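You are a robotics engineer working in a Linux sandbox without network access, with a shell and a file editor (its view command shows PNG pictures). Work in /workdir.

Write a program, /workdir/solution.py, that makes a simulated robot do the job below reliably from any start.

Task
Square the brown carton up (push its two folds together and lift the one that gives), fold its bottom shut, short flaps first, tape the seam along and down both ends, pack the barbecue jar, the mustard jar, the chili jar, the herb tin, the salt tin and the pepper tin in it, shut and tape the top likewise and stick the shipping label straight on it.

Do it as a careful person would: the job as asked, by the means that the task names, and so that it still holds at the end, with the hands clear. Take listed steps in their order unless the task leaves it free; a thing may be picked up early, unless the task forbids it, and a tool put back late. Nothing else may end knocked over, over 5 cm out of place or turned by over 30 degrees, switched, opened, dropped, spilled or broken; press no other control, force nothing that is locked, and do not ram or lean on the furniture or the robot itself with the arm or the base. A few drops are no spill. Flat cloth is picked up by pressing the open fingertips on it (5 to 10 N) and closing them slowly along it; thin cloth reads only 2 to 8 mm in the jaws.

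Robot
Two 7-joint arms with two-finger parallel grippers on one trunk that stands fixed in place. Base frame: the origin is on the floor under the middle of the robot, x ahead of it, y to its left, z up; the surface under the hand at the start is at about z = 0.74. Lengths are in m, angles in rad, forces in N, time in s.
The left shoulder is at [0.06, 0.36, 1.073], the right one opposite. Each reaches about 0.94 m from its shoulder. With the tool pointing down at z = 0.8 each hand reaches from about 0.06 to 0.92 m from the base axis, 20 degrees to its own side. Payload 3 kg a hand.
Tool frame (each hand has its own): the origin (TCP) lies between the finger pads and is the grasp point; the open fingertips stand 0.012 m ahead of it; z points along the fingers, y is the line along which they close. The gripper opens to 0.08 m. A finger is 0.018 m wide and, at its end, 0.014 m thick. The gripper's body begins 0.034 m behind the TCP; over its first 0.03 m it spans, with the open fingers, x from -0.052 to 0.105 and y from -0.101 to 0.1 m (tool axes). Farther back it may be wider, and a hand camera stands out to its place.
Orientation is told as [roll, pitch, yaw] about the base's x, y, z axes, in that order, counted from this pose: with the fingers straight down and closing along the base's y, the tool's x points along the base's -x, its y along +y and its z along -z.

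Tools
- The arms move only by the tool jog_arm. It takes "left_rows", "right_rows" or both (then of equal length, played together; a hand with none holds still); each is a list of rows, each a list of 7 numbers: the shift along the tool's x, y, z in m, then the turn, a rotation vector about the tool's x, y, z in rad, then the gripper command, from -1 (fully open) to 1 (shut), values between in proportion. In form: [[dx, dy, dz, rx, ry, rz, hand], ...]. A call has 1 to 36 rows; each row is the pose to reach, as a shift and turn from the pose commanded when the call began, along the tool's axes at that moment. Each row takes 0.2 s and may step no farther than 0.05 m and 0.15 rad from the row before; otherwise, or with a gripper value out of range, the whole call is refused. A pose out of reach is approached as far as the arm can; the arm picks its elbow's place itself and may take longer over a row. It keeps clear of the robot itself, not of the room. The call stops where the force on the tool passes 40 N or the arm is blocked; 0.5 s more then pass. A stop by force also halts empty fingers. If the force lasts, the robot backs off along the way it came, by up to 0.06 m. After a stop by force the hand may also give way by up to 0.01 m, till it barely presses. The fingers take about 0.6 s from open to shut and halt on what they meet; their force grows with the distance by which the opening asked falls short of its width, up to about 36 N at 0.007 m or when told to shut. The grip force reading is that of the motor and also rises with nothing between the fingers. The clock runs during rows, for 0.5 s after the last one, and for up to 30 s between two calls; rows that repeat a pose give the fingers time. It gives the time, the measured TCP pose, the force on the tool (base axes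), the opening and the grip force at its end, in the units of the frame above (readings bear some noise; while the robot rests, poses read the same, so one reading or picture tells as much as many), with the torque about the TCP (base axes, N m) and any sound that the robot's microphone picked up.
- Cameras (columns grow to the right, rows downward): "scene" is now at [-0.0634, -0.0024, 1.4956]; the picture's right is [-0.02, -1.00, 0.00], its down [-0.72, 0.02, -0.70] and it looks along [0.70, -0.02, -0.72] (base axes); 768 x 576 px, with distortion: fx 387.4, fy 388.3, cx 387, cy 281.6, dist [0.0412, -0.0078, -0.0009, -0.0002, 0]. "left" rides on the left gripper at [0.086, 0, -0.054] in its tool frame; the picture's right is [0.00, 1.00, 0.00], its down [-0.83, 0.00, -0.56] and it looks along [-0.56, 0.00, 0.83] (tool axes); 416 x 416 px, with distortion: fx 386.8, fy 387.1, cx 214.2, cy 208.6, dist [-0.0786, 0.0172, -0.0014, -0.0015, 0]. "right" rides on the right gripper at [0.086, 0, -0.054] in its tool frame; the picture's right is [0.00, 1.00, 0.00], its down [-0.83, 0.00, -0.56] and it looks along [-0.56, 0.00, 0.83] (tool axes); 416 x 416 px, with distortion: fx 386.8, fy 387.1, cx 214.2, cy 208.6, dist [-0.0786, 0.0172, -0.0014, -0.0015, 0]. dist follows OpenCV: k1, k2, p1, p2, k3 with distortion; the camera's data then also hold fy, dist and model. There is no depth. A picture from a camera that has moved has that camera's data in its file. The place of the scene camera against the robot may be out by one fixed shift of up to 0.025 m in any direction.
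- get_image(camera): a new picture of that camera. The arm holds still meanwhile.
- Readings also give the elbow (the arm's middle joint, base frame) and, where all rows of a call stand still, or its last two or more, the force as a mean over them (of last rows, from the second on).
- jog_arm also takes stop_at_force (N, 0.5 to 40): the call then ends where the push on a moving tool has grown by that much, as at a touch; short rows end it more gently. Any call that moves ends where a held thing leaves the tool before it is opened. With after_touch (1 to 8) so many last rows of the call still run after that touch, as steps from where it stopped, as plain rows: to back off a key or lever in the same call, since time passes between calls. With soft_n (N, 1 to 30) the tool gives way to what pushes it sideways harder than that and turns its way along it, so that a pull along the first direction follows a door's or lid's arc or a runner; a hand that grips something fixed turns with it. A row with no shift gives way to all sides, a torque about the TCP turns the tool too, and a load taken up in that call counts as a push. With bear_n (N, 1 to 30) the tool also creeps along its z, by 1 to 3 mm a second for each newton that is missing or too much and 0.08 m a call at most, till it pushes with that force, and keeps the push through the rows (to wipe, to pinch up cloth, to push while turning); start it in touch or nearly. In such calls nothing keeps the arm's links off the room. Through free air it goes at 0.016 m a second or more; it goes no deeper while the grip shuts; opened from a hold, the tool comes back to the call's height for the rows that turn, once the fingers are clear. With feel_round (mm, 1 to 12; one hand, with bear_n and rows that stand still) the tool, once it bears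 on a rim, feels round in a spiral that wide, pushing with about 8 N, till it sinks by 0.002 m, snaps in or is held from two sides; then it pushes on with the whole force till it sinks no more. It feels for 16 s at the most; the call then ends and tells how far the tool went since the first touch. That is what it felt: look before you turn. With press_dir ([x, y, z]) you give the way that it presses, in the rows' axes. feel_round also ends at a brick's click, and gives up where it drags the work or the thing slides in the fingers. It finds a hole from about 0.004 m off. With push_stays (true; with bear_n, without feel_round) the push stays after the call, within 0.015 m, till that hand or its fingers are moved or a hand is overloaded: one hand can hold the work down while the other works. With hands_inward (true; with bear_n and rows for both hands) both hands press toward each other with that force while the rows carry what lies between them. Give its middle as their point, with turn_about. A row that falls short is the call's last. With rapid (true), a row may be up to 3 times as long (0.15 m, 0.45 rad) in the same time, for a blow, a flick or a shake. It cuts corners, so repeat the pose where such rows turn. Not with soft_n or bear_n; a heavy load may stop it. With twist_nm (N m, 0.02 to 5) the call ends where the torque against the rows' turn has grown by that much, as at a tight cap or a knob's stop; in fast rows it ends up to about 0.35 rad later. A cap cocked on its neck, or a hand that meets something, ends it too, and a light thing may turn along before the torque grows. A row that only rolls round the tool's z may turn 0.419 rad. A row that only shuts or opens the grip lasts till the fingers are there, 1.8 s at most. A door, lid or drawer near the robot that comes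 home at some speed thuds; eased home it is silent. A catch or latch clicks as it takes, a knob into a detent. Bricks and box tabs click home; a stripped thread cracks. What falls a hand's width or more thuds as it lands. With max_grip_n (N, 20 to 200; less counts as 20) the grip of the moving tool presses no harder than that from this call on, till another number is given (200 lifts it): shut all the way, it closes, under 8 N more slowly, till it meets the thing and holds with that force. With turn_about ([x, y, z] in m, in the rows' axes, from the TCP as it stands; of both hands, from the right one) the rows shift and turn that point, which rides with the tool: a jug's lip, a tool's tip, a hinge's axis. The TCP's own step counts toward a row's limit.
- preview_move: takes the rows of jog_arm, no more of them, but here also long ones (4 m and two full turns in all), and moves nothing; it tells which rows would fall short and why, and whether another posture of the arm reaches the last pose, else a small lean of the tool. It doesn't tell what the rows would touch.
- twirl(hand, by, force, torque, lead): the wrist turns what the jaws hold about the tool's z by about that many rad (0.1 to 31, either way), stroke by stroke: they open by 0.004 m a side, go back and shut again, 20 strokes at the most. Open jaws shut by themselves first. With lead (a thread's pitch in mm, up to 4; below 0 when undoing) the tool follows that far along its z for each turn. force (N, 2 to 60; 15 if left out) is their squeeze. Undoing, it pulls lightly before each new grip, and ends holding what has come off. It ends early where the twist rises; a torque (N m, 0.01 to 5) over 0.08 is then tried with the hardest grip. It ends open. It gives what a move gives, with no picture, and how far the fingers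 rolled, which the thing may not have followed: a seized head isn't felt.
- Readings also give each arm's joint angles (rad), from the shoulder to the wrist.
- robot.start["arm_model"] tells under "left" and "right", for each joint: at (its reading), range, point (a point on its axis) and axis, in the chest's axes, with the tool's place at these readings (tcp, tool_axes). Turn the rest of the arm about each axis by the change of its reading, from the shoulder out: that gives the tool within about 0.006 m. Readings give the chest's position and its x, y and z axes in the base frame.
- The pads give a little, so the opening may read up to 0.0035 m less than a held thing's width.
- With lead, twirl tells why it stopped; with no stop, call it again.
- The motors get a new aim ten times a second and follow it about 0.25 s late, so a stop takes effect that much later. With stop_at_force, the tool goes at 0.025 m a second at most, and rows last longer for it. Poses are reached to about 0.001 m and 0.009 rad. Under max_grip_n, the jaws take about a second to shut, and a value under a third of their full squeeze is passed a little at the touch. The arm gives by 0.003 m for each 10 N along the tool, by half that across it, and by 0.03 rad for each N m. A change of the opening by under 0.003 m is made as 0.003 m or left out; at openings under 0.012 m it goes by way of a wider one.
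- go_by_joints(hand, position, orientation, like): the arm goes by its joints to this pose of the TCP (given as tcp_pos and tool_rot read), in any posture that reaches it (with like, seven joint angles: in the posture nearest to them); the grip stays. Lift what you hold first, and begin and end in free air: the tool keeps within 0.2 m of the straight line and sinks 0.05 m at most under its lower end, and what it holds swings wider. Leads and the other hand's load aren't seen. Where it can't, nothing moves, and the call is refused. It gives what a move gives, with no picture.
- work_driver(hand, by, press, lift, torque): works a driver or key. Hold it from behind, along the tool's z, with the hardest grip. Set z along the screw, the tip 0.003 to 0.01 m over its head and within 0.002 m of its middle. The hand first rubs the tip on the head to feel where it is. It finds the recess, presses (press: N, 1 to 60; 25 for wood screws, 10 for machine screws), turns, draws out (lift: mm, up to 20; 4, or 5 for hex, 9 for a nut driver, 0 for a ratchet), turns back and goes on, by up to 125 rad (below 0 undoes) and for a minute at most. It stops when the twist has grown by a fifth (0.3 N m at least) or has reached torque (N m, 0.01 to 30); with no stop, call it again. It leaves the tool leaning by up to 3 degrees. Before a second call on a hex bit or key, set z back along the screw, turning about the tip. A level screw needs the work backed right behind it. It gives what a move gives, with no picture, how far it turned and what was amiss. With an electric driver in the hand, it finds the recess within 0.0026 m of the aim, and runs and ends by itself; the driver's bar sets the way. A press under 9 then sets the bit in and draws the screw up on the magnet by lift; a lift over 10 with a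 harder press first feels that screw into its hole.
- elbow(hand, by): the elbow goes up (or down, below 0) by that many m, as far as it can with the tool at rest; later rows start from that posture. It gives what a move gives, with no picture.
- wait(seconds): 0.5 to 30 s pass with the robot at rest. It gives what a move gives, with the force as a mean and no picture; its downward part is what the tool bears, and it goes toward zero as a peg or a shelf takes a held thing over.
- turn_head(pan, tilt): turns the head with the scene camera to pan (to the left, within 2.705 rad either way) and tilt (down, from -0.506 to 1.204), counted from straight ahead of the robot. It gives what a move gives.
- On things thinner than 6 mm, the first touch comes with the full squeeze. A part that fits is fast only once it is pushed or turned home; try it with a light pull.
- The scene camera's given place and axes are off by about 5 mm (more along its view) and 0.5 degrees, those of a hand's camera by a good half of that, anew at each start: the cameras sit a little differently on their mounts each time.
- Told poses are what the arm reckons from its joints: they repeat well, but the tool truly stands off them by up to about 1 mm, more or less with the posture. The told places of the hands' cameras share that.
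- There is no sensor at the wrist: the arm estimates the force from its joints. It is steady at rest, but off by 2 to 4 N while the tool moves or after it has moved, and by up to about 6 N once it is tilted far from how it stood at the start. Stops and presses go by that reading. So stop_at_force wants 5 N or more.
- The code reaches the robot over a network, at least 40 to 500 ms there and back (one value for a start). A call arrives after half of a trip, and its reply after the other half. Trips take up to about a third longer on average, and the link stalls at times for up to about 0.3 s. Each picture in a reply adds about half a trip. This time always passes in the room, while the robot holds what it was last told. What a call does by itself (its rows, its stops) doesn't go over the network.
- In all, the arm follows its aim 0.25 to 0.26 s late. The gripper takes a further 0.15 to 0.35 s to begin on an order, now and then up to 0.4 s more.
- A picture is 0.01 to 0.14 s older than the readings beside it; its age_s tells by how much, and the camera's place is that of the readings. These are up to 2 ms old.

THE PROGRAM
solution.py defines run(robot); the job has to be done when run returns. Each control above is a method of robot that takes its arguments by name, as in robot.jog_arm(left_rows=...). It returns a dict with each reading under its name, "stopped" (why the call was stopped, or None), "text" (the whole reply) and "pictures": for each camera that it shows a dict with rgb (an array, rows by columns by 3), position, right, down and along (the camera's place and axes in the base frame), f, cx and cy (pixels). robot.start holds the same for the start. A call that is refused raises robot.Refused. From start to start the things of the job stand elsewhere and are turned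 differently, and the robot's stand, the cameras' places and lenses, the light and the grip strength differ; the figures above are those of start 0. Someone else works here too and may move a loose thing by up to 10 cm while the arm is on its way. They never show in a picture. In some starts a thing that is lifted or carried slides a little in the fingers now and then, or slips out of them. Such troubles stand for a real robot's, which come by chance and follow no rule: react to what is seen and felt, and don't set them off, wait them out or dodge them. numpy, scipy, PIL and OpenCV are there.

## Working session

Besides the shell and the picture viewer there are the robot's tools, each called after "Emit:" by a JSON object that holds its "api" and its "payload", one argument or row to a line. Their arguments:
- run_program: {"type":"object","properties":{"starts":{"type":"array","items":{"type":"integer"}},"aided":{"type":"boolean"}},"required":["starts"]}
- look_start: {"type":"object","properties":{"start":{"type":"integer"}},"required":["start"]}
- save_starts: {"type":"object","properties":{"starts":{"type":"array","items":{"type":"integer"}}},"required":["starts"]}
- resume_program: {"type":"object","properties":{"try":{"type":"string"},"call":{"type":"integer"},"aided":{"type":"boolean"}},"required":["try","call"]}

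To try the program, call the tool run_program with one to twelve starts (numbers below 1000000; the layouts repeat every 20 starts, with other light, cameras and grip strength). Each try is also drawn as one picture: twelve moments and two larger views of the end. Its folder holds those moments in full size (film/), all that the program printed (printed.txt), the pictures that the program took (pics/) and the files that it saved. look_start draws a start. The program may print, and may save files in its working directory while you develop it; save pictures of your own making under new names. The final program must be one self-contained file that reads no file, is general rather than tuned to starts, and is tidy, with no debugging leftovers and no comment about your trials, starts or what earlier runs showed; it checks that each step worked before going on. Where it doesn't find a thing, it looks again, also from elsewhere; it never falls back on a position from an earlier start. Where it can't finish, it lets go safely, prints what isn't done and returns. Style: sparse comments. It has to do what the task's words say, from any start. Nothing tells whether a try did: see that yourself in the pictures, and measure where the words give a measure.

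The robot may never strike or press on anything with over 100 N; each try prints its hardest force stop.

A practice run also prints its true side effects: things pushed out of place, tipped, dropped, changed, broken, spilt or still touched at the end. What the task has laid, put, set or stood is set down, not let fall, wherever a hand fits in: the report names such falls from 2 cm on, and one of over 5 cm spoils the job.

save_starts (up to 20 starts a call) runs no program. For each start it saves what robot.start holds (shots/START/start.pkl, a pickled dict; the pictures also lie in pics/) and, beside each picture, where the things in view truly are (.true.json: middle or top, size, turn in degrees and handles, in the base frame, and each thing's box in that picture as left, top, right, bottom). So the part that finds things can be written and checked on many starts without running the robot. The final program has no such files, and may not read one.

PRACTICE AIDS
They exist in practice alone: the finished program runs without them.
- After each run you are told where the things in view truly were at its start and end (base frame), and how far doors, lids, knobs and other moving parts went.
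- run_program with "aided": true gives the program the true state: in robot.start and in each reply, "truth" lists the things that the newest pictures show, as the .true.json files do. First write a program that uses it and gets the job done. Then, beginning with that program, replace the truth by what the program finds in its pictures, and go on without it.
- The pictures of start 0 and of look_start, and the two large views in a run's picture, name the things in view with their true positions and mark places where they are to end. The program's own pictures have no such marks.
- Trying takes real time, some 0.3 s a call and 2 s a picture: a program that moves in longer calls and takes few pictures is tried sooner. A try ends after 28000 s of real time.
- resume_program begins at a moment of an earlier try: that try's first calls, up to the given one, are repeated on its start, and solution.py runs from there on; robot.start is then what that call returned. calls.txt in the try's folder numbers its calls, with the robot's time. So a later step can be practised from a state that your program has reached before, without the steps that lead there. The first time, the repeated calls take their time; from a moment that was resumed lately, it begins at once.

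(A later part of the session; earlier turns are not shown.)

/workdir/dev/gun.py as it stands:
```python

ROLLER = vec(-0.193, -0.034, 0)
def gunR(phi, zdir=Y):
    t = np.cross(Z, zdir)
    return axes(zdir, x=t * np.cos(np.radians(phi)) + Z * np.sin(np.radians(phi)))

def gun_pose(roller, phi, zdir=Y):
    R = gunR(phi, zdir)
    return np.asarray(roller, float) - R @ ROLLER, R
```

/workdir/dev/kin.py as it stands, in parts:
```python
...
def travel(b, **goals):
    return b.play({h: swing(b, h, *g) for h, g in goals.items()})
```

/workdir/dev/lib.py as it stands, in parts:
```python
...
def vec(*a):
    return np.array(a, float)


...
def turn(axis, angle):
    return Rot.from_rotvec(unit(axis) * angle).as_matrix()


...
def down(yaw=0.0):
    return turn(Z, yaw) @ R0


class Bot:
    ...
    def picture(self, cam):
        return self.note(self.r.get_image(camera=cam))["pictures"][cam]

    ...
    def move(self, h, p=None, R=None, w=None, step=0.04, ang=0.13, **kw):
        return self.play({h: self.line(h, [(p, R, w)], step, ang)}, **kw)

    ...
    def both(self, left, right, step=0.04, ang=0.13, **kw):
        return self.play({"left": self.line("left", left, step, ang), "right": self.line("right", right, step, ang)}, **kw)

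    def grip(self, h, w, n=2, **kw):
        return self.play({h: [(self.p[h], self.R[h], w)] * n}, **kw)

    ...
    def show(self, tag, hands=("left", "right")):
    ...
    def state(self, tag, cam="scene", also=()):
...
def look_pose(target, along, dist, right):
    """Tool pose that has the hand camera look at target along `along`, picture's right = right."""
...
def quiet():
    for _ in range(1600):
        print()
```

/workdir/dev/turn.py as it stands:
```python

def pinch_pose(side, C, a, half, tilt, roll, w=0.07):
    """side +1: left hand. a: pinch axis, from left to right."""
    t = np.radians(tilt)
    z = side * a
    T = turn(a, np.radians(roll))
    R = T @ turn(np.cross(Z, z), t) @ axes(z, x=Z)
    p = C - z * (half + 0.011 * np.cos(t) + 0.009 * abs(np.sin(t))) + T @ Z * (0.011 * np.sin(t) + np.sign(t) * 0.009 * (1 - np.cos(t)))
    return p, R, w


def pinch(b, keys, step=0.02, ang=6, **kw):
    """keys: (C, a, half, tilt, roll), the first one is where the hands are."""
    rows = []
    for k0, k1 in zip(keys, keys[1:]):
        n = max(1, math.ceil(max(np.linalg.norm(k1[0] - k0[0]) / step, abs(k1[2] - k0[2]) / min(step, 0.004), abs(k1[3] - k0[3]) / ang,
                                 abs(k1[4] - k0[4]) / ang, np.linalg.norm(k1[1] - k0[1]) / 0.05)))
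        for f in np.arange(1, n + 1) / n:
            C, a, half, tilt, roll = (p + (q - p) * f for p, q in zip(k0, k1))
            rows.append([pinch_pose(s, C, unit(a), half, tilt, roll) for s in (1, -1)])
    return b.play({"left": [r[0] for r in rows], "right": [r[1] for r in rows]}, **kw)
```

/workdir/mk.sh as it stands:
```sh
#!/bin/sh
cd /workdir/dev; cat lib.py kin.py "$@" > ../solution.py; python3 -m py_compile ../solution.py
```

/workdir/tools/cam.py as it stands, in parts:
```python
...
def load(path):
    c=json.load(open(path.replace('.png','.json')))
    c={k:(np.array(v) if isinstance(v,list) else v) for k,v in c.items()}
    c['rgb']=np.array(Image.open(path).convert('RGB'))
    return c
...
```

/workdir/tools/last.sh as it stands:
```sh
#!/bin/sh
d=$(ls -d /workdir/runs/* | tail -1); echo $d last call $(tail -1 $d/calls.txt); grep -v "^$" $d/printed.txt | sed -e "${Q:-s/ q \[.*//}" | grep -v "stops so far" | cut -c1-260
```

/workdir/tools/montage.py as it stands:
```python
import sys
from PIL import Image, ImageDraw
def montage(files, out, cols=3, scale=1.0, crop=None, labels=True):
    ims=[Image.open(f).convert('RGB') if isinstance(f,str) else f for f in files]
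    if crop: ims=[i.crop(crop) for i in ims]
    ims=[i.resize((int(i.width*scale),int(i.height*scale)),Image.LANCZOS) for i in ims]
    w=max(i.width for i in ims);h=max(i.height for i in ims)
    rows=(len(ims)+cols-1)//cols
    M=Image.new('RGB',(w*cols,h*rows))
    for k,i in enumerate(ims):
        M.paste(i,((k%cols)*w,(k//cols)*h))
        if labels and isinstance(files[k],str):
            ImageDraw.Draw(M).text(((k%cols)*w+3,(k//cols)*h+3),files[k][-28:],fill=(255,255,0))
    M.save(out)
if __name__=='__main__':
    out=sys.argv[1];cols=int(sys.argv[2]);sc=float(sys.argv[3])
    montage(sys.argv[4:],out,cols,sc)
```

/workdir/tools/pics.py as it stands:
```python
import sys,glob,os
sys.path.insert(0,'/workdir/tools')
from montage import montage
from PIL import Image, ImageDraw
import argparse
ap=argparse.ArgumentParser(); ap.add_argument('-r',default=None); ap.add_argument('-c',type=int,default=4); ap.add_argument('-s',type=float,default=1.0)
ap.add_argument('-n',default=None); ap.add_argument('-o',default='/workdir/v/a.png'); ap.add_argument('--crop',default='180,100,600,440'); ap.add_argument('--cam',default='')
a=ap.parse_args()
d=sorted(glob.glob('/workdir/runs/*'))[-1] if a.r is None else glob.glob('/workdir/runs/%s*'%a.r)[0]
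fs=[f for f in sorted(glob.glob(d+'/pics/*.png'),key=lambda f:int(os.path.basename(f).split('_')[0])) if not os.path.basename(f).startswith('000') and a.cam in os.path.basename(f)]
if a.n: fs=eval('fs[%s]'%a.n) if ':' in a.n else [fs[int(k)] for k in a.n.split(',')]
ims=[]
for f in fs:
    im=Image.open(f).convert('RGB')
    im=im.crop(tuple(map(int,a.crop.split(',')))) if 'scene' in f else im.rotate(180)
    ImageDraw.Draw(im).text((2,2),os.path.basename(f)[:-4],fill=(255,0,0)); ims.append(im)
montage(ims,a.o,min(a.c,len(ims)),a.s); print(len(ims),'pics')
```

View /workdir/v/a.png

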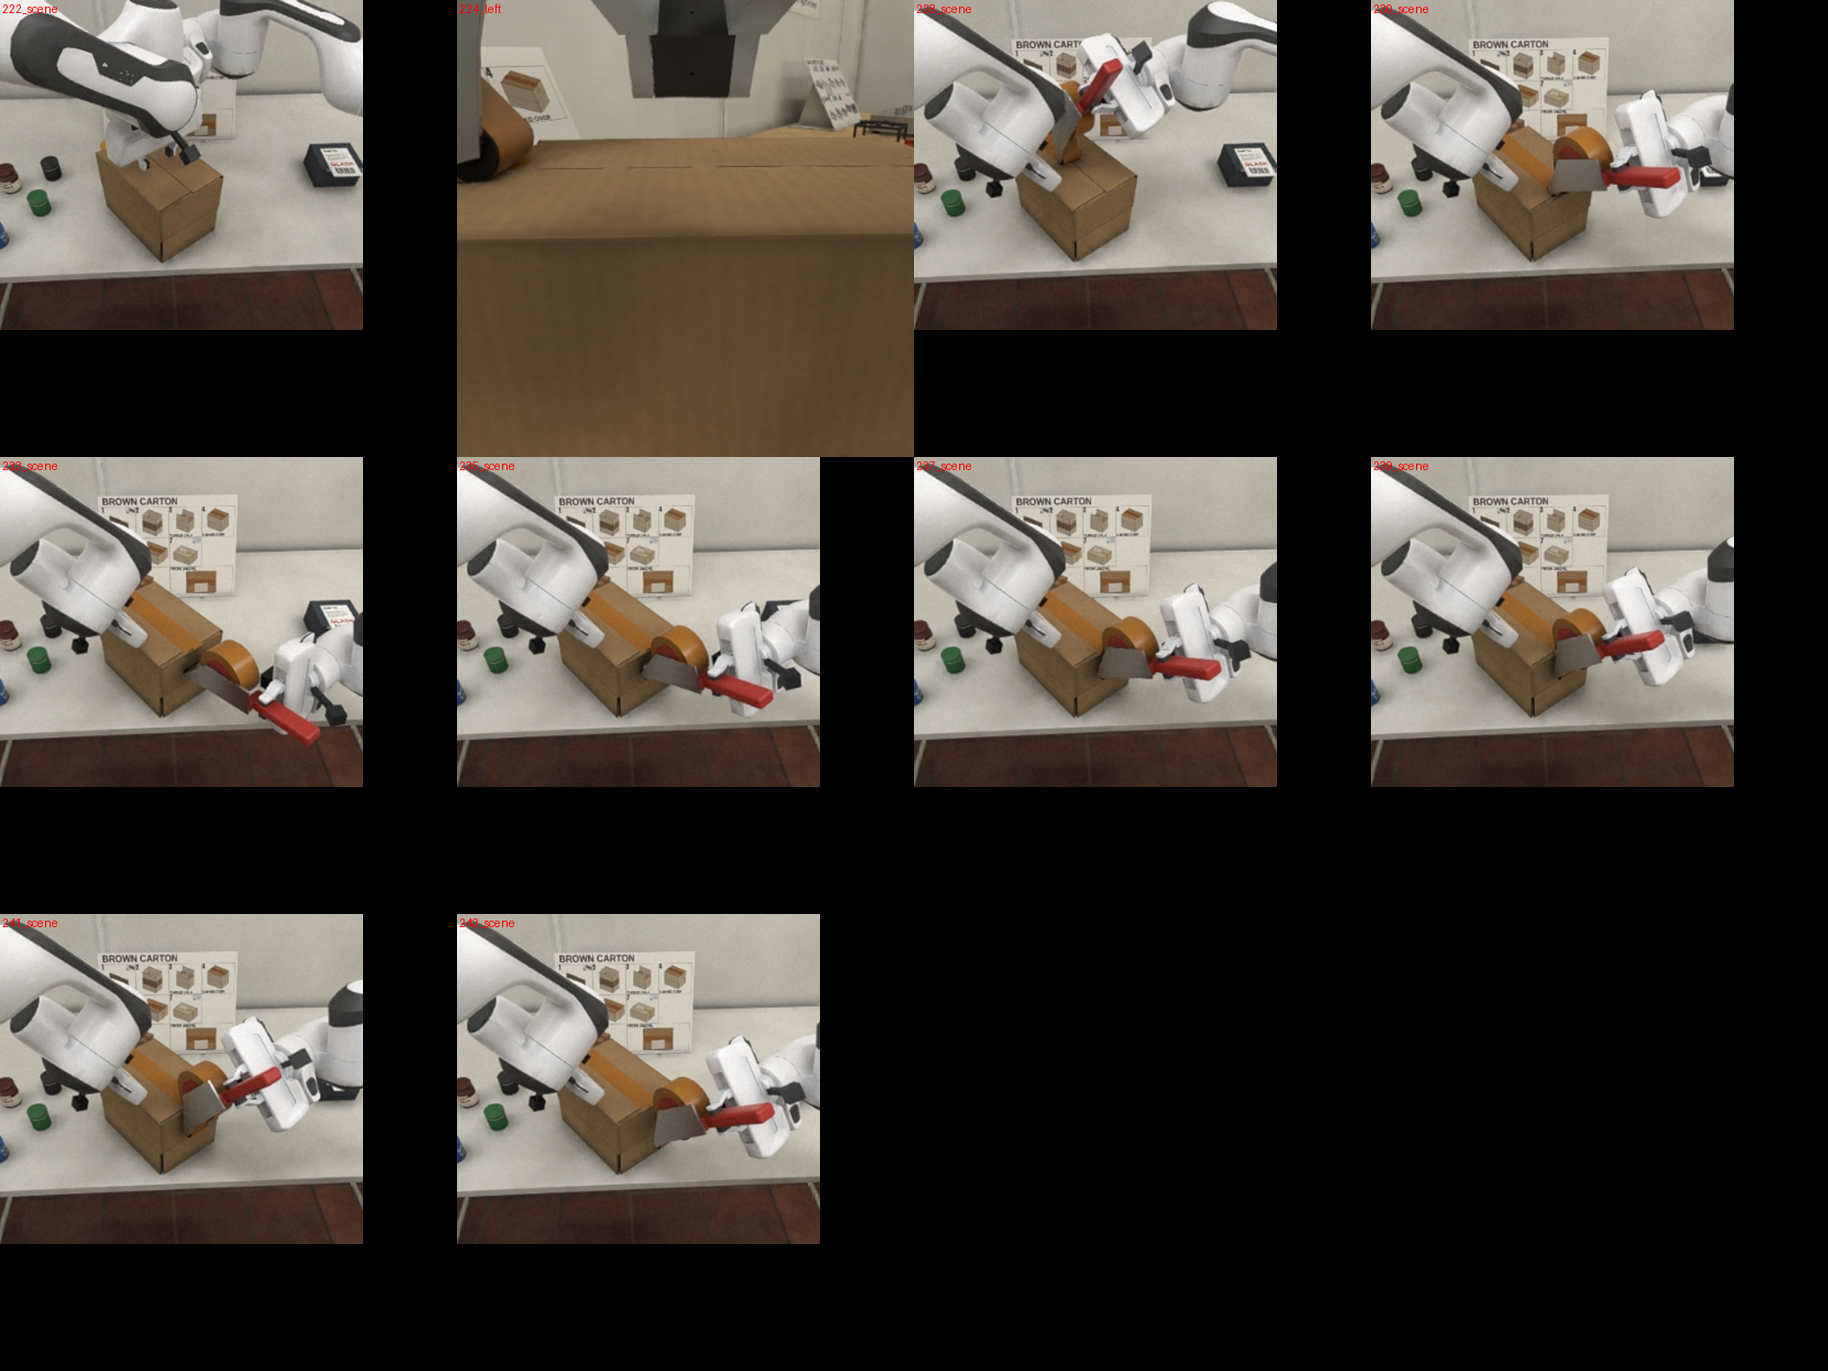

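```bash
cd /workdir
cat > dev/e18.py <<'E'

def run(robot):
    b = Bot(robot); b.w = {"left": 0.0, "right": 0.0}
    C = vec(0.553, -0.002, 0.9297)
    d = turn(Z, np.radians(37)) @ X; side = np.cross(Z, d)
    b.move("left", b.p["left"] + Z * 0.1 + side * 0.04, w=0.08); b.state("lifted")
    b.move("right", vec(0.35, -0.4, 1.1)); b.state("away")
    for tgt, al, dist, rt in ((C, (0, 0, -1), 0.36, -side), (C - d * 0.124 - Z * 0.03, d - Z * 0.9, 0.2, -side), (C + d * 0.124 - Z * 0.03, -d * 0.7 - side * 0.3 - Z, 0.2, -side)):
        travel(b, left=(*look_pose(tgt, al, dist, -vec(*rt)), 0.08)); b.show("look", ["left"]); b.picture("left")
    quiet()
E
./mk.sh flap.py gun.py e18.py
```

```text
(no output)
```

Emit:
{"api": "resume_program", "payload": {
  "try": "031_start4",
  "call": 197,
  "aided": true
}}

```text
start 4: the program ran to its end; ended at 577 s after 10 calls; force stops 1, the hardest at 46 N; side effects: mo gun is still touched; picture: runs/032_start4/film.png
truly, at the start (base frame, m): brown carton middle [0.585, 0.035, 0.742], turned -90.0 degrees; barbecue jar middle [0.671, 0.405, 0.777], turned -100.0 degrees; brown carton inside top [0.54, 0.035, 0.828], turned -90.0 degrees; mustard jar middle [0.768, 0.135, 0.777], turned 111.0 degrees; chili jar middle [0.772, -0.035, 0.777], turned 102.0 degrees; herb tin middle [0.582, 0.281, 0.769], turned 166.0 degrees; salt tin middle [0.483, 0.392, 0.769], turned 5.0 degrees; pepper tin middle [0.716, 0.299, 0.769], turned 125.0 degrees; shipping label middle [0.66, -0.51, 0.815], turned -90.0 degrees; brown carton back wall middle [0.585, -0.135, 0.752], turned to 178.0 degrees (shut 90.0, open 0.0); brown carton back bottom flap middle [0.491, -0.135, 0.752], turned to 0.0 degrees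 (shut 90.0, open 0.0); brown carton back top flap middle [0.679, -0.135, 0.752], turned to 0.0 degrees (shut 90.0, open 0.0); brown carton right bottom flap middle [0.495, -0.17, 0.745], turned to -0.0 degrees (shut 90.0, open 0.0); red tape gun middle [0.584, -0.361, 0.769], turned 10.0 degrees; brown carton left wall middle [0.585, 0.07, 0.749], turned to 2.0 degrees (shut 90.0, open 0.0); brown carton front bottom flap middle [0.491, 0.035, 0.742], turned to 0.0 degrees (shut 90.0, open 0.0)
truly, at the end (base frame, m): brown carton middle [0.501, 0.068, 0.876], turned -142.0 degrees; barbecue jar middle [0.671, 0.405, 0.777], turned -100.0 degrees; brown carton inside top [0.555, 0.0, 0.921], turned -142.0 degrees; mustard jar middle [0.768, 0.135, 0.777], turned 111.0 degrees; chili jar middle [0.772, -0.035, 0.777], turned 102.0 degrees; herb tin middle [0.583, 0.307, 0.769], turned 167.0 degrees; salt tin middle [0.483, 0.392, 0.769], turned 5.0 degrees; pepper tin middle [0.716, 0.299, 0.769], turned 125.0 degrees; red tape gun middle [0.391, -0.371, 1.071], turned 36.0 degrees; brown carton left wall middle [0.648, 0.072, 0.876], turned to 87.8 degrees (shut 90.0, open 0.0); brown carton left bottom flap middle [0.613, 0.047, 0.923], turned to 89.9 degrees (shut 90.0, open 0.0); brown carton left top flap middle [0.648, 0.072, 0.787], turned to -0.0 degrees (shut 90.0, open 0.0); brown carton front bottom flap middle [0.528, 0.034, 0.927], turned to 90.2 degrees (shut 90.0, open 0.0); brown carton back bottom flap middle [0.576, -0.039, 0.927], turned to 90.2 degrees (shut 90.0, open 0.0); brown carton back wall middle [0.603, -0.073, 0.876], turned to 92.2 degrees (shut 90.0, open 0.0); brown carton front top flap middle [0.501, 0.068, 0.783], turned to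 -0.0 degrees (shut 90.0, open 0.0)
truly, parts that move: brown carton back wall turns from 90 (shut) to 0 (open) degrees: 178 at the start, 92.2 to 178 on the way, 92.2 at the end; brown carton back bottom flap turns from 90 (shut) to 0 (open) degrees: 0 at the start, 0 to 90.3 on the way, 90.2 at the end; brown carton back top flap turns from 90 (shut) to 0 (open) degrees: 0 at the start, 0 to 1.3 on the way, 1.3 at the end; brown carton right bottom flap turns from 90 (shut) to 0 (open) degrees: -0 at the start, -0 to 90 on the way, 89.9 at the end; brown carton left wall turns from 90 (shut) to 0 (open) degrees: 2 at the start, 2 to 87.8 on the way, 87.8 at the end; brown carton front bottom flap turns from 90 (shut) to 0 (open) degrees: 0 at the start, 0 to 90.3 on the way, 90.2 at the end; brown carton right wall turns from 90 (shut) to 0 (open) degrees: 87.8 at the start, 87.8 to 87.8 on the way, 87.8 at the end; brown carton right top flap turns from 90 (shut) to 0 (open) degrees: -0.4 at the start, -0.4 to -0.4 on the way, -0.4 at the end
] y-142.0 tNone; leftW=87.8; ltf=-0; rbf=89.9; rightW=87.8; rtf=-0.4
## away t=567.7 backW=92.2; bbf=90.2; brown carton [0.501, 0.068, 0.876] y-142.0 t90; fbf=90.2; ftf=-0; inside [0.555, 0.0, 0.921] y-142.0 tNone; leftW=87.8; ltf=-0; rbf=89.9; rightW=87.8; rtf=-0.4
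== look t=571.5 stopped: None
   l [0.586 0.022 1.195] e [ 0 -1 -1] r0.01 F [-2.7  0.2  2.3] T [0.02, -0.46, 0.21] w 0.0801 gf 0.1 q [0.3 0.4 0.2 1.2 0.5 1.8 1.1]
   > stops so far: 5, the hardest at 46 N
== look t=573.6 stopped: None
   l [ 0.411 -0.108  1.001] e [-1  1 -1] r0.00 F [-0.1 -0.1 -0.8] T [0.08, 0.03, -0.07] w 0.0801 gf 0.0 q [ 0.7  0.2  0.3  2.  -0.3  1.   1.8]
   > stops so far: 5, the hardest at 46 N
== look t=577.3 stopped: None
   l [0.71  0.149 0.96 ] e [-1  0 -1] r0.01 F [-4.7 -0.8 -0.5] T [-0.11, -0.17, 0.23] w 0.0801 gf 0.0 q [-0.1  1.2  0.3  0.8  0.7  2.   0.8]
   > stops so far: 5, the hardest at 46 N
```

```bash
cd /workdir; tools/last.sh; python3 tools/pics.py -c 2 -s 1.5 --crop 230,100,560,400 -n=-4:
```

```text
/workdir/runs/032_start4 last call 207 577.4 s get_image
## lifted t=565.7 bbf=90.2; brown carton [0.501, 0.068, 0.876] y-142.0 t90; fbf=90.2; ftf=-0; inside [0.555, 0.0, 0.921] y-142.0 tNone; leftW=87.8; ltf=-0; rbf=89.9; rightW=87.8; rtf=-0.4
## away t=567.7 backW=92.2; bbf=90.2; brown carton [0.501, 0.068, 0.876] y-142.0 t90; fbf=90.2; ftf=-0; inside [0.555, 0.0, 0.921] y-142.0 tNone; leftW=87.8; ltf=-0; rbf=89.9; rightW=87.8; rtf=-0.4
== look t=571.5 stopped: None
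   l [0.586 0.022 1.195] e [ 0 -1 -1] r0.01 F [-2.7  0.2  2.3] T [0.02, -0.46, 0.21] w 0.0801 gf 0.1
== look t=573.6 stopped: None
   l [ 0.411 -0.108  1.001] e [-1  1 -1] r0.00 F [-0.1 -0.1 -0.8] T [0.08, 0.03, -0.07] w 0.0801 gf 0.0
== look t=577.3 stopped: None
   l [0.71  0.149 0.96 ] e [-1  0 -1] r0.01 F [-4.7 -0.8 -0.5] T [-0.11, -0.17, 0.23] w 0.0801 gf 0.0
4 pics
```

View /workdir/v/a.png

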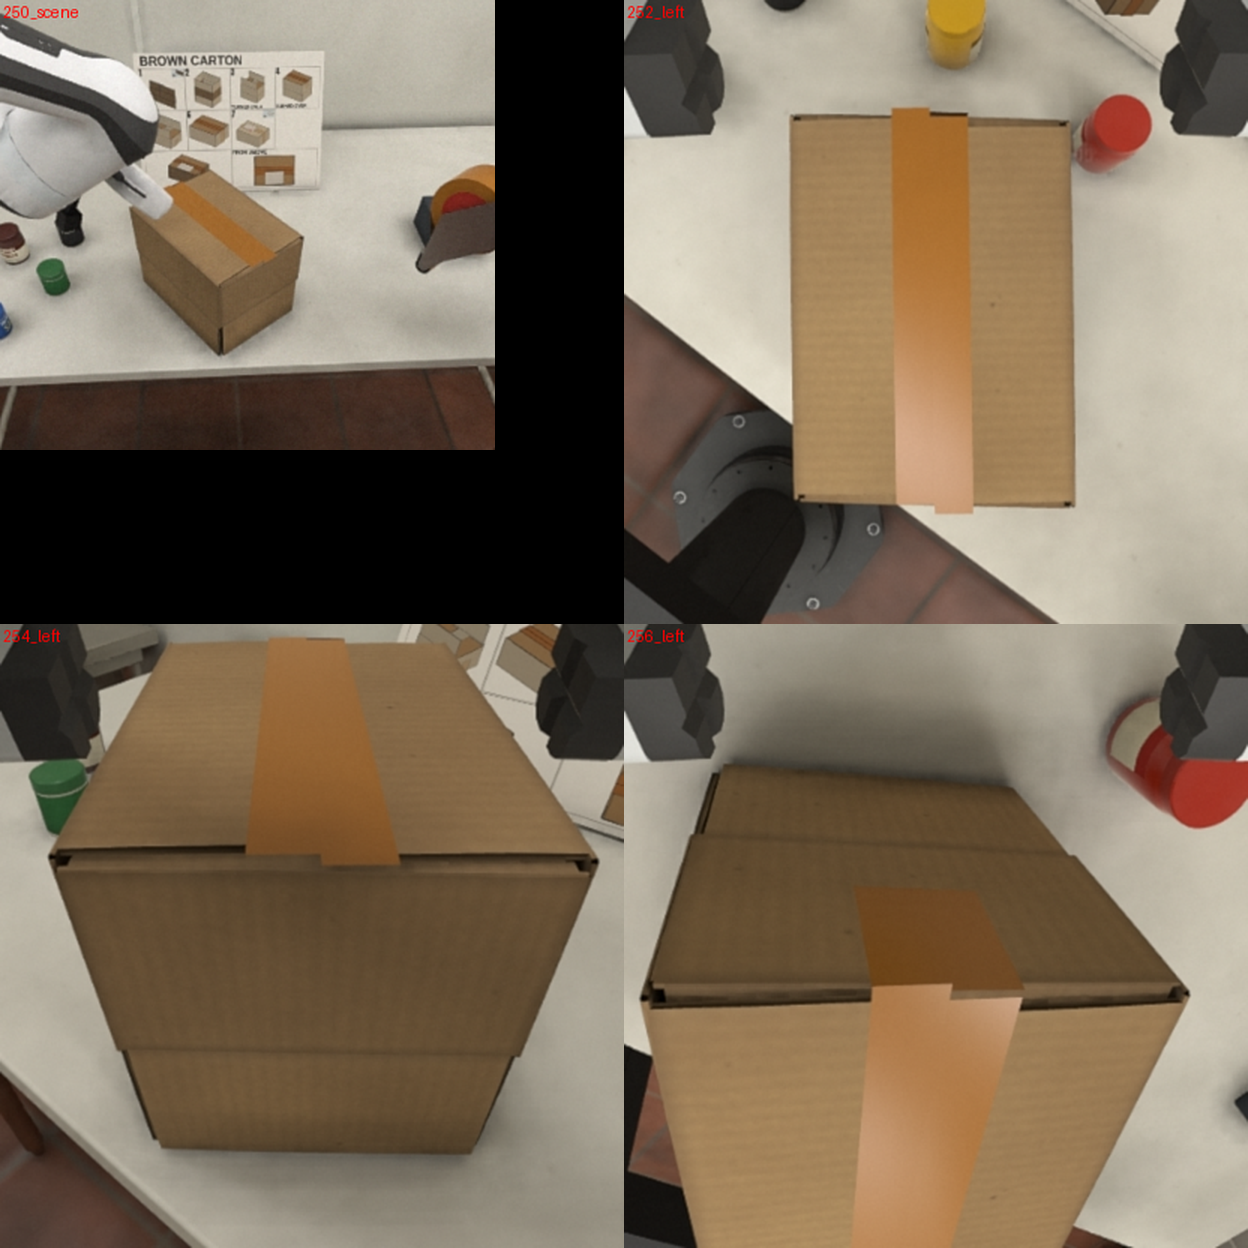

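```bash
cd /workdir
for r in 017 018 019; do echo RUN $r; sed -n '/^def run/,$p' runs/${r}_start4/solution.py | cut -c1-200; grep -v "^$" runs/${r}_start4/printed.txt | sed -e 's/ q \[.*//' -e 's/; btf.*//' | grep -v "stops so far" | cut -c1-170 | head -40; done
```

```text
RUN 017
def run(robot):
    b = Bot(robot)
    u = -Y; C = vec(0.584, -0.075, 0.829)
    l, r = (pinch_pose(s, C, u, 0.1237 + 0.025, 25, 0) for s in (1, -1))
    b.both([(l[0] + Z * 0.15, l[1], l[2]), l], [(r[0] + Z * 0.15, r[1], r[2]), r]); b.show("beside"); b.state("beside")
    k = [C, u, 0.1237 + 0.025, 25, 0]
    def to(**kw):
        old = list(k)
        for n, v in kw.items(): k[["C", "a", "half", "tilt", "roll"].index(n)] = v
        return [old, list(k)]
    pinch(b, to(half=0.118)); b.show("pinched"); b.state("pinched")
    pinch(b, to(C=vec(0.53, 0.0, 0.92), tilt=0)); b.show("up"); b.state("up")
    pinch(b, to(roll=-90)); b.show("rolled"); b.state("rolled")
    pinch(b, to(C=vec(0.53, 0.0, 0.885))); b.show("low"); b.state("low")
    pinch(b, to(C=vec(0.53, 0.0, 0.874)), step=0.003); b.show("down"); b.state("down")
    pinch(b, to(half=0.14)); b.show("open"); b.state("open")
    b.both([(b.p["left"] + Z * 0.15 + Y * 0.03,), (vec(0.45, 0.33, 1.1), down())], [(b.p["right"] + Z * 0.15 - Y * 0.03,), (vec(0.45, -0.33, 1.1), down())]); b.show("off"); b.state("off")
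    quiet()
== beside t=84.7 stopped: out of reach
   l [0.583 0.088 0.872] e [0 0 0] r0.00 F [-3.   0.9  0.1] T [-0.24, -0.23, 0.37] w 0.0399 gf 0.0
   r [ 0.583 -0.242  0.988] e [0 0 0] r0.00 F [ 0.   0.2 -0.5] T [-0.32, -0.21, -0.28] w 0.0399 gf 0.1
   > right hand out of reach, approached as far as the arm can: row 23 (row 23: joint 5, 6 at its end (1 is at the shoulder); short by 0.001 m and 0.14 rad)
## beside n=3 t=84.7 backW=86.1; bbf=0; brown carton [0.584, -0.081, 0.742] y-90.0 t0
Traceback (most recent call last):
  File "solution.py", line 214, in run
    pinch(b, to(half=0.118)); b.show("pinched"); b.state("pinched")
    ~~~~~^^^^^^^^^^^^^^^^^^^
  File "solution.py", line 202, in pinch
    return b.play({"left": [r[0] for r in rows], "right": [r[1] for r in rows]}, **kw)
           ~~~~~~^^^^^^^^^^^^^^^^^^^^^^^^^^^^^^^^^^^^^^^^^^^^^^^^^^^^^^^^^^^^^^^^^^^^^
  File "solution.py", line 98, in play
    rep = self.note(self.r.jog_arm(**rows, **kw))
                    ~~~~~~~~~~~~~~^^^^^^^^^^^^^^
Refused: row 1 steps farther than a row can; nothing moved
RUN 018
def run(robot):
    b = Bot(robot)
    u = -Y; C = vec(0.584, -0.075, 0.829)
    l, r = (pinch_pose(s, C, u, 0.1237 + 0.025, 25, 0) for s in (1, -1))
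    travel(b, left=(l[0] + Z * 0.2, l[1], l[2]), right=(r[0] + Z * 0.2, r[1], r[2])); b.both([l], [r]); b.show("beside"); b.state("beside")
    k = [C, u, 0.1237 + 0.025, 25, 0]
    def to(**kw):
        old = list(k)
        for n, v in kw.items(): k[["C", "a", "half", "tilt", "roll"].index(n)] = v
        return [old, list(k)]
    pinch(b, to(half=0.118)); b.show("pinched"); b.state("pinched")
    pinch(b, to(C=vec(0.53, 0.0, 0.92), tilt=0)); b.show("up"); b.state("up")
    pinch(b, to(roll=-90)); b.show("rolled"); b.state("rolled")
    pinch(b, to(C=vec(0.53, 0.0, 0.885))); b.show("low"); b.state("low")
    pinch(b, to(C=vec(0.53, 0.0, 0.874)), step=0.003); b.show("down"); b.state("down")
    pinch(b, to(half=0.14)); b.show("open"); b.state("open")
    b.both([(b.p["left"] + Z * 0.15 + Y * 0.03,), (vec(0.45, 0.33, 1.1), down())], [(b.p["right"] + Z * 0.15 - Y * 0.03,), (vec(0.45, -0.33, 1.1), down())]); b.show("off"); b.state("off")
    quiet()
== beside t=84.9 stopped: None
   l [0.583 0.089 0.834] e [-1  1 -1] r0.00 F [-2.6  0.4  0.7] T [-0.19, -0.16, 0.39] w 0.0399 gf 0.0
   r [ 0.584 -0.237  0.835] e [0 0 0] r0.00 F [ 0.5  0.6 -0.3] T [-0.23, -0.08, -0.26] w 0.0399 gf 0.0
## beside t=84.9 backW=86.1; brown carton [0.584, -0.081, 0.742] y-90.0 t0; lbf=-0; leftW=93.9; ltf=-0; rbf=0; rightW=93.9; rtf=0
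== pinched t=87.2 stopped: None
   l [0.585 0.064 0.833] e [ 1  7 -1] r0.01 F [-2.7 11.3  0.1] T [-0.25, -0.12, 0.29] w 0.0399 gf 0.1
   r [ 0.585 -0.212  0.835] e [ 1 -6  1] r0.00 F [  1.6 -12.6  -1.5] T [-0.04, -0.29, -0.04] w 0.0399 gf 0.1
## pinched t=87.2 backW=86.4; brown carton [0.584, -0.08, 0.742] y-90.0 t0; lbf=-0; leftW=93.6; ltf=-0; rbf=0; rightW=93.6; rtf=0
== up t=89.4 stopped: None
   l [0.53  0.133 0.92 ] e [0 4 0] r0.01 F [-4.9  8.5  1.2] T [-0.21, 0.11, 0.61] w 0.0399 gf 0.2
   r [ 0.53  -0.131  0.92 ] e [ 0 -2  0] r0.00 F [ 1.4 -7.5 -2.9] T [-0.06, -0.06, -0.07] w 0.0402 gf 0.5
## up t=89.4 backW=67.5; bbf=0; brown carton [0.54, -0.024, 0.818] y-91.0 t9; lbf=-0; leftW=112.5; ltf=-0; rbf=0; rightW=112.5; rtf=0
== rolled t=93.1 stopped: None
   l [0.53  0.131 0.919] e [ 0  2 -1] r0.01 F [-4.2  3.5  0.6] T [0.0, 0.11, 0.55] w 0.0399 gf 0.1
   r [ 0.53  -0.129  0.921] e [0 0 1] r0.00 F [ 2.2 -3.8 -2.9] T [0.02, -0.18, -0.15] w 0.0399 gf 0.1
## rolled t=93.1 backW=60.9; brown carton [0.509, -0.008, 0.818] y-112.0 t27; inside [0.485, -0.033, 0.909] y-112.0 tNone; lbf=1; leftW=119.1; ltf=-0; rbf=0; rightW=119.1
== low t=94.3 stopped: None
   l [0.53  0.133 0.884] e [-1  4 -1] r0.01 F [-5.7  6.5  3.3] T [-0.36, 0.01, 0.71] w 0.0402 gf 0.7
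   r [ 0.53  -0.13   0.886] e [ 0 -1  1] r0.00 F [ 2.6 -5.8  0.6] T [-0.06, -0.08, -0.08] w 0.0396 gf 0.2
## low t=94.3 backW=62.8; bbf=0; brown carton [0.546, -0.009, 0.789] y-108.0 t23; lbf=3.9; leftW=117.2; ltf=-0; rbf=0; rightW=117.2; rtf=-0.5
== down t=95.8 stopped: None
   l [0.53  0.135 0.874] e [0 6 0] r0.01 F [-5.3 10.6  4.2] T [-0.49, -0.15, 0.63] w 0.0405 gf 0.7
   r [ 0.53  -0.132  0.876] e [ 0 -3  2] r0.00 F [ 0.8 -7.5  3.4] T [-0.25, -0.25, -0.12] w 0.0393 gf 0.1
## down t=95.8 backW=65.9; bbf=-0.1; brown carton [0.546, -0.007, 0.784] y-107.0 t21; lbf=4.9; leftW=114.2; ltf=-0; rbf=0; rightW=114.2; rtf=-0.5
== open t=97.8 stopped: None
   l [0.53  0.152 0.874] e [0 1 0] r0.01 F [-5.3  0.6  0.4] T [-0.2, -0.13, 0.63] w 0.0399 gf 0.1
   r [ 0.53  -0.151  0.875] e [0 0 1] r0.00 F [ 1.6  0.2 -3.3] T [0.17, -0.23, -0.31] w 0.0399 gf 0.0
## open t=97.8 backW=89.3; bbf=-0.1; brown carton [0.541, -0.004, 0.742] y-103.0 t0; lbf=1.5; leftW=90.7; ltf=-0; rbf=0; rightW=90.7; rtf=-0.5
== off t=100.6 stopped: out of reach
   l [0.529 0.177 0.998] e [0 0 0] r0.00 F [-4.7  1.9  1.4] T [0.09, 0.0, 0.6] w 0.0399 gf 0.0
   r [ 0.529 -0.176  0.999] e [0 0 0] r0.00 F [ 1.9 -1.1 -1.3] T [-0.44, -0.25, -0.1] w 0.0399 gf 0.0
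   > left hand out of reach, approached as far as the arm can: row 4 (row 4: joint 7 at its end (1 is at the shoulder); short by 0.027 m and 0.035 rad)
   > right hand out of reach, approached as far as the arm can: row 4 (row 4: joint 7 at its end (1 is at the shoulder); short by 0.027 m and 0.035 rad)
## off t=100.6 backW=89.3; bbf=-0.1; brown carton [0.541, -0.004, 0.742] y-103.0 t0
RUN 019
def run(robot):
    b = Bot(robot)
    u = turn(Z, np.radians(-103)) @ X; C = vec(0.541, -0.003, 0.85)
    b.both([(b.p["left"] + Y * 0.03, turn(Y, -0.4) @ b.R["left"])], [(b.p["right"] - Y * 0.03, turn(Y, -0.4) @ b.R["right"])])
    k = [C, u, 0.1237 + 0.025, 30, 45]
    l, r = (pinch_pose(s, *k) for s in (1, -1))
    travel(b, left=(l[0] + Z * 0.17, l[1], l[2]), right=(r[0] + Z * 0.17, r[1], r[2])); b.both([l], [r]); b.show("beside"); b.state("beside")
    def to(**kw):
        old = list(k)
        for n, v in kw.items(): k[["C", "a", "half", "tilt", "roll"].index(n)] = v
        return [old, list(k)]
    pinch(b, to(half=0.116)); b.show("pinched"); b.state("pinched")
    pinch(b, to(C=C + Z * 0.02), step=0.005); b.show("up"); b.state("up")
    pinch(b, to(C=C + Z * 0.08)); b.show("up"); b.state("up")
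    pinch(b, to(roll=0)); b.show("rolled"); b.state("rolled")
    pinch(b, to(roll=-45)); b.show("rolled"); b.state("rolled")
    pinch(b, to(C=vec(0.55, 0.0, 0.885))); b.show("low"); b.state("low")
    pinch(b, to(C=vec(0.55, 0.0, 0.873)), step=0.003); b.show("down"); b.state("down")
    pinch(b, to(half=0.14)); b.show("open"); b.state("open")
    b.both([(b.p["left"] + Z * 0.12 + Y * 0.03,)], [(b.p["right"] + Z * 0.12 - Y * 0.03,)])
    travel(b, left=(vec(0.45, 0.33, 1.1), down()), right=(vec(0.45, -0.33, 1.1), down())); b.show("off"); b.state("off")
    quiet()
== beside t=107.5 stopped: None
   l [0.574 0.158 0.855] e [1 1 0] r0.01 F [-1.4  0.4  0.6] T [-0.13, -0.08, 0.37] w 0.0699 gf 0.1
   r [ 0.5   -0.161  0.855] e [0 0 0] r0.00 F [ 0.9  0.4 -0.9] T [-0.36, 0.0, -0.16] w 0.0699 gf 0.1
## beside t=107.5 backW=89.3; bbf=-0.1; brown carton [0.541, -0.004, 0.742] y-103.0 t0; lbf=1.5; leftW=90.7; ltf=-0; rbf=0; rightW=90.7; rtf=-0.5
== pinched t=110.0 stopped: None
   l [0.568 0.134 0.854] e [3 9 0] r0.01 F [ 1.7 14.2  0.4] T [-0.12, 0.02, 0.37] w 0.0699 gf 0.0
   r [ 0.506 -0.135  0.853] e [-2 -6 -2] r0.01 F [ -1.2 -15.5   0.3] T [-0.28, -0.02, 0.12] w 0.0699 gf 0.2
## pinched t=110.0 backW=90.2; bbf=-0.1; brown carton [0.541, -0.002, 0.742] y-103.0 t0; lbf=1.5; leftW=89.8; ltf=-0; rbf=0; rightW=89.8; rtf=-0.5
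== up t=111.7 stopped: None
   l [0.568 0.134 0.874] e [3 9 0] r0.01 F [-0.7 13.4  0.4] T [-0.18, -0.14, 0.34] w 0.0699 gf 0.0
   r [ 0.505 -0.135  0.873] e [-2 -6 -2] r0.01 F [ -0.9 -13.2  -1.8] T [-0.2, -0.31, -0.1] w 0.0699 gf 0.0
## up t=111.7 backW=90.3; bbf=-0.1; brown carton [0.541, -0.002, 0.742] y-103.0 t0; lbf=1.5; leftW=89.7; ltf=-0; rbf=0; rightW=89.7; rtf=-0.5
== up t=113.1 stopped: None
   l [0.568 0.133 0.934] e [3 8 0] r0.02 F [-0.1 14.2  0.8] T [0.13, -0.26, -0.04] w 0.0699 gf 0.1
   r [ 0.506 -0.135  0.932] e [-1 -6 -2] r0.02 F [ -2.8 -12.6  -2.5] T [-0.55, 0.02, 0.11] w 0.0699 gf 0.1
## up t=113.1 backW=90.4; bbf=-0.1; brown carton [0.541, -0.001, 0.742] y-103.0 t0; lbf=1.5; leftW=89.6; ltf=-0; rbf=0; rightW=89.6; rtf=-0.5
== rolled t=115.4 stopped: None
   l [0.573 0.132 0.937] e [3 8 0] r0.01 F [-0.5 13.3  1.7] T [0.0, -0.2, -0.2] w 0.0702 gf 0.4
   r [ 0.511 -0.136  0.936] e [-1 -6 -1] r0.01 F [ -2.8 -13.5  -0.3] T [-0.04, -0.14, 0.32] w 0.0699 gf 0.0
## rolled t=115.4 backW=91.2; brown carton [0.51, 0.009, 0.763] y-102.0 t10; inside [0.482, 0.015, 0.857] y-102.0 tNone; lbf=1.5; leftW=88.8; ltf=-0; rbf=0; rightW=88.8; 
== rolled t=117.8 stopped: None
   l [0.575 0.123 0.936] e [0 1 1] r0.01 F [-2.7  0.3  5. ] T [0.16, -0.47, 0.44] w 0.0696 gf 0.0
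   r [ 0.515 -0.131  0.935] e [-1  0  0] r0.00 F [-0.2 -2.  -1.2] T [-0.19, -0.15, -0.26] w 0.0702 gf 0.0
## rolled t=117.8 backW=123.2; brown carton [0.532, 0.086, 0.754] y-106.0 t6
== low t=119.1 stopped: None
   l [0.584 0.126 0.891] e [0 0 1] r0.01 F [-5.3  0.6  4.4] T [-0.11, -0.36, 0.61] w 0.0696 gf 0.0
   r [ 0.524 -0.127  0.89 ] e [-1  0  0] r0.00 F [-0.2 -1.9 -3.3] T [0.09, -0.02, -0.14] w 0.0702 gf 1.1
## low t=119.1 backW=148.1; brown carton [0.555, 0.142, 0.753] y-105.0 t6
== down t=120.9 stopped: None
   l [0.584 0.127 0.878] e [0 1 0] r0.01 F [-4.4  0.3  3.6] T [0.19, -0.46, 0.56] w 0.0699 gf 0.0
   r [ 0.525 -0.127  0.878] e [-1  0  0] r0.00 F [ 0.  -1.1 -2.2] T [-0.02, -0.14, -0.27] w 0.0699 gf 0.1
## down t=120.9 backW=147.8; brown carton [0.558, 0.151, 0.742] y-104.0 t0
== open t=123.0 stopped: None
   l [0.59  0.15  0.878] e [0 1 0] r0.00 F [-5.7 -0.6  3.9] T [0.16, -0.69, 0.6] w 0.0699 gf 0.0
   r [ 0.52  -0.151  0.877] e [ 0  0 -1] r0.00 F [ 1.9 -0.1 -1.3] T [-0.27, 0.09, -0.09] w 0.0699 gf 0.0
## open t=123.0 backW=148; brown carton [0.561, 0.171, 0.742] y-100.0 t0
== off t=128.9 stopped: None
   l [0.45  0.331 1.099] e [ 0  1 -1] r0.00 F [ 0.1 -0.2  0.1] T [-0.1, 0.03, -0.01] w 0.0699 gf 0.1
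   r [ 0.448 -0.329  1.1  ] e [-2  1  0] r0.00 F [ 0.1 -1.3  1.1] T [-0.21, 0.01, -0.14] w 0.0699 gf 0.0
## off t=128.9 backW=140.7; bbf=-0; brown carton [0.561, 0.171, 0.742] y-100.0 t0; fbf=0.4; inside [0.517, 0.179, 0.828] y-100.0 tNone; lbf=0.9; leftW=39.3; ltf=1.2
```

```bash
cd /workdir && cat tools/cam.py; python3 - <<'E'
import json,numpy as np
for s in range(20):
    T={t['name']:t for t in json.load(open(f'shots/{s}/pics/000_scene.true.json'))['things']}
    ins=T['brown carton inside']; yaw=np.radians(ins['yaw']); u=np.array([np.cos(yaw),np.sin(yaw)]); v=np.array([-u[1],u[0]])
    L=np.array(ins['top'][:2])+0.045*v-0.12*u
    f=lambda p:(round(float((np.array(p[:2])-L)@u),2),round(float((np.array(p[:2])-L)@v),2))
    print(s,'L',L.round(2),ins['yaw'],'items',[f(t['centre']) for n,t in T.items() if n.endswith(('jar','tin'))],'gun',f(T['red tape gun']['centre']) if 'red tape gun' in T else None,'lab',f(T['shipping label']['centre']) if 'shipping label' in T else None)
E
```

```text
import json, numpy as np, cv2
from PIL import Image
def load(path):
    c=json.load(open(path.replace('.png','.json')))
    c={k:(np.array(v) if isinstance(v,list) else v) for k,v in c.items()}
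    c['rgb']=np.array(Image.open(path).convert('RGB'))
    return c
def K(c): return np.array([[c['f'],0,c['cx']],[0,c.get('fy',c['f']),c['cy']],[0,0,1]])
def proj(c,P):
    P=np.atleast_2d(P)-c['position']; Q=np.c_[P@c['right'],P@c['down'],P@c['along']]
    return cv2.projectPoints(Q.reshape(-1,1,3),np.zeros(3),np.zeros(3),K(c),np.array(c['dist'],float))[0].reshape(-1,2)
def ray(c,uv):
    n=cv2.undistortPoints(np.array(uv,float).reshape(-1,1,2),K(c),np.array(c['dist'],float)).reshape(-1,2)
    return n[:,:1]*c['right']+n[:,1:]*c['down']+c['along']
def onplane(c,uv,z,n=(0,0,1)):
    n=np.array(n,float); d=ray(c,uv); t=(z-c['position']@n)/(d@n); return c['position']+d*t[:,None]
def rectify(c,o,ex,ey,xr,yr,res=0.0005,grid=0.01):
    """plane view: ex to the right, ey up"""
    o,ex,ey=map(lambda a:np.array(a,float),(o,ex,ey))
    xs=np.arange(xr[0],xr[1],res); ys=np.arange(yr[1],yr[0],-res)
    gx,gy=np.meshgrid(xs,ys); P=o+gx.reshape(-1,1)*ex+gy.reshape(-1,1)*ey
    uv=proj(c,P).reshape(len(ys),len(xs),2).astype(np.float32)
    im=cv2.remap(c['rgb'],uv[...,0],uv[...,1],cv2.INTER_CUBIC)
    if grid:
        ov=im.copy()
        for k in range(int(np.ceil(xr[0]/grid)),int(xr[1]/grid)+1):
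            u=int(round((k*grid-xr[0])/res)); cv2.line(ov,(u,0),(u,len(ys)),(255,0,0) if k==0 else (0,255,255) if k%5==0 else (0,120,255),1)
        for k in range(int(np.ceil(yr[0]/grid)),int(yr[1]/grid)+1):
            u=int(round((yr[1]-k*grid)/res)); cv2.line(ov,(0,u),(len(xs),u),(255,0,0) if k==0 else (0,255,255) if k%5==0 else (0,120,255),1)
        im=cv2.addWeighted(im,0.7,ov,0.3,0)
    return Image.fromarray(im)
0 L [0.45 0.19] -61.0 items [(-0.06, 0.05), (-0.16, 0.07), (-0.09, 0.16), (-0.04, 0.32), (-0.19, 0.23), (0.2, 0.21)] gun (0.49, -0.14) lab (0.69, -0.16)
1 L [0.56 0.16] -84.0 items [(-0.04, -0.12), (0.05, 0.21), (-0.05, 0.06), (-0.26, -0.06), (-0.09, -0.03), (-0.19, 0.12)] gun None lab (0.73, -0.01)
2 L [0.54 0.26] -90.0 items [(-0.06, 0.14), (-0.16, 0.19), (-0.08, -0.02), (-0.2, -0.07), (-0.26, 0.05), (0.13, 0.18)] gun None lab (0.67, 0.07)
3 L [0.59 0.26] -90.0 items [(-0.05, -0.17), (-0.09, 0.0), (-0.11, 0.09), (-0.23, -0.08), (-0.24, -0.0), (-0.23, 0.08)] gun None lab (0.67, 0.07)
4 L [0.59 0.16] -90.0 items [(-0.25, 0.09), (0.02, 0.18), (0.19, 0.19), (-0.13, -0.0), (-0.24, -0.1), (-0.14, 0.13)] gun (0.52, -0.0) lab (0.67, 0.07)
5 L [0.48 0.1 ] -90.0 items [(-0.26, 0.07), (-0.16, 0.08), (0.04, 0.19), (-0.08, 0.15), (-0.11, 0.0), (-0.2, 0.16)] gun None lab (0.67, 0.08)
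6 L [0.69 0.12] -98.0 items [(-0.17, -0.07), (-0.07, -0.11), (-0.12, 0.12), (-0.26, -0.1), (-0.09, -0.21), (-0.25, 0.0)] gun None lab (0.67, -0.02)
7 L [0.64 0.16] -90.0 items [(-0.05, -0.16), (-0.25, -0.11), (-0.06, 0.15), (-0.18, -0.14), (-0.18, -0.01), (0.12, 0.19)] gun None lab (0.67, 0.07)
8 L [0.43 0.1 ] -79.0 items [(-0.17, -0.04), (-0.24, 0.04), (0.15, 0.21), (-0.11, 0.15), (-0.09, 0.06), (-0.13, 0.23)] gun (0.49, 0.02) lab (0.68, -0.07)
9 L [0.48 0.04] -102.0 items [(-0.04, -0.15), (-0.07, 0.04), (-0.21, -0.1), (-0.09, -0.05), (-0.23, 0.0), (-0.28, 0.07)] gun None lab (0.7, 0.11)
10 L [0.59 0.2 ] -90.0 items [(-0.24, 0.01), (-0.07, -0.01), (-0.05, 0.11), (-0.07, -0.15), (-0.15, -0.06), (-0.19, 0.16)] gun None lab (0.67, 0.07)
11 L [0.39 0.08] -75.0 items [(-0.19, 0.01), (-0.08, 0.06), (-0.11, 0.22), (-0.09, -0.07), (-0.02, 0.17), (-0.2, 0.15)] gun None lab (0.64, -0.12)
12 L [0.46 0.09] -83.0 items [(-0.08, -0.06), (-0.08, 0.12), (-0.04, 0.24), (-0.16, 0.03), (-0.25, -0.04), (-0.18, 0.25)] gun (0.49, 0.07) lab (0.72, 0.09)
13 L [0.54 0.16] -90.0 items [(-0.12, -0.1), (-0.07, -0.01), (-0.22, 0.01), (-0.25, 0.11), (-0.03, 0.18), (0.12, 0.17)] gun (0.52, -0.0) lab (0.67, 0.07)
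14 L [0.59 0.1 ] -90.0 items [(-0.11, -0.12), (-0.16, 0.04), (-0.07, 0.09), (-0.2, -0.16), (-0.2, -0.06), (-0.17, 0.13)] gun (0.52, -0.0) lab (0.67, 0.07)
15 L [0.44 0.23] -84.0 items [(-0.09, -0.04), (-0.14, 0.07), (-0.07, 0.14), (-0.23, 0.12), (-0.27, -0.03), (0.06, 0.21)] gun None lab (0.7, 0.03)
16 L [0.59 0.1 ] -90.0 items [(-0.15, 0.09), (-0.05, 0.19), (-0.16, 0.0), (-0.11, -0.09), (-0.19, -0.07), (-0.08, 0.01)] gun None lab (0.67, 0.07)
17 L [0.49 0.19] -98.0 items [(-0.13, -0.19), (-0.12, 0.21), (-0.08, -0.1), (-0.18, -0.04), (-0.2, 0.07), (-0.07, 0.02)] gun None lab (0.69, 0.13)
18 L [0.48 0.26] -90.0 items [(-0.03, -0.01), (-0.08, 0.17), (-0.04, -0.11), (-0.16, -0.17), (-0.25, -0.03), (-0.22, 0.14)] gun None lab (0.67, 0.08)
19 L [0.44 0.17] -73.0 items [(-0.07, 0.25), (-0.06, 0.08), (-0.28, 0.23), (-0.12, 0.01), (0.06, 0.25), (-0.03, 0.32)] gun (0.5, 0.02) lab (0.69, -0.0)
```

```bash
cd /workdir && cat > dev/e19.py <<'E'

def run(robot):
    b = Bot(robot); b.w = {"left": 0.08, "right": 0.0}
    C = vec(0.553, -0.002, 0.9297)
    d = turn(Z, np.radians(37.5)) @ X; side = np.cross(Z, d)
    G = vec(0.534, -0.387, 0.769)
    b.move("left", b.p["left"] + Z * 0.12)
    travel(b, right=(G + Z * 0.2, down(np.radians(10)), 0.0), left=(vec(0.45, 0.3, 1.1), down(), 0.07))
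    b.move("right", G + Z * 0.015); b.move("right", G, step=0.004); b.show("gun down", ["right"]); b.grip("right", 0.05, 3); b.move("right", G + Z * 0.25); b.state("parked", also=["red tape gun"])
    P = vec(0.552, -0.002, 0.74 + 0.15)
    k = [P, -side, 0.0887 + 0.025, 15, 0]
    l, r = (pinch_pose(s, *k) for s in (1, -1))
    travel(b, left=(l[0] + Z * 0.17, l[1], l[2]), right=(r[0] + Z * 0.17, r[1], r[2])); b.both([l], [r]); b.show("beside"); b.state("beside")
    def to(**kw):
        old = list(k)
        for n, v in kw.items(): k[["C", "a", "half", "tilt", "roll"].index(n)] = v
        return [old, list(k)]
    for tilt in (25, 15, 8, 0):
        pinch(b, to(tilt=tilt))
        pinch(b, to(half=0.0887 - 0.006)); b.show("pinched %d" % tilt)
        pinch(b, to(C=P + Z * 0.02), step=0.005); b.state("up")
        pinch(b, to(C=P), step=0.005)
        pinch(b, to(half=0.1))
    quiet()
E
./mk.sh turn.py e19.py
```

```text
(no output)
```

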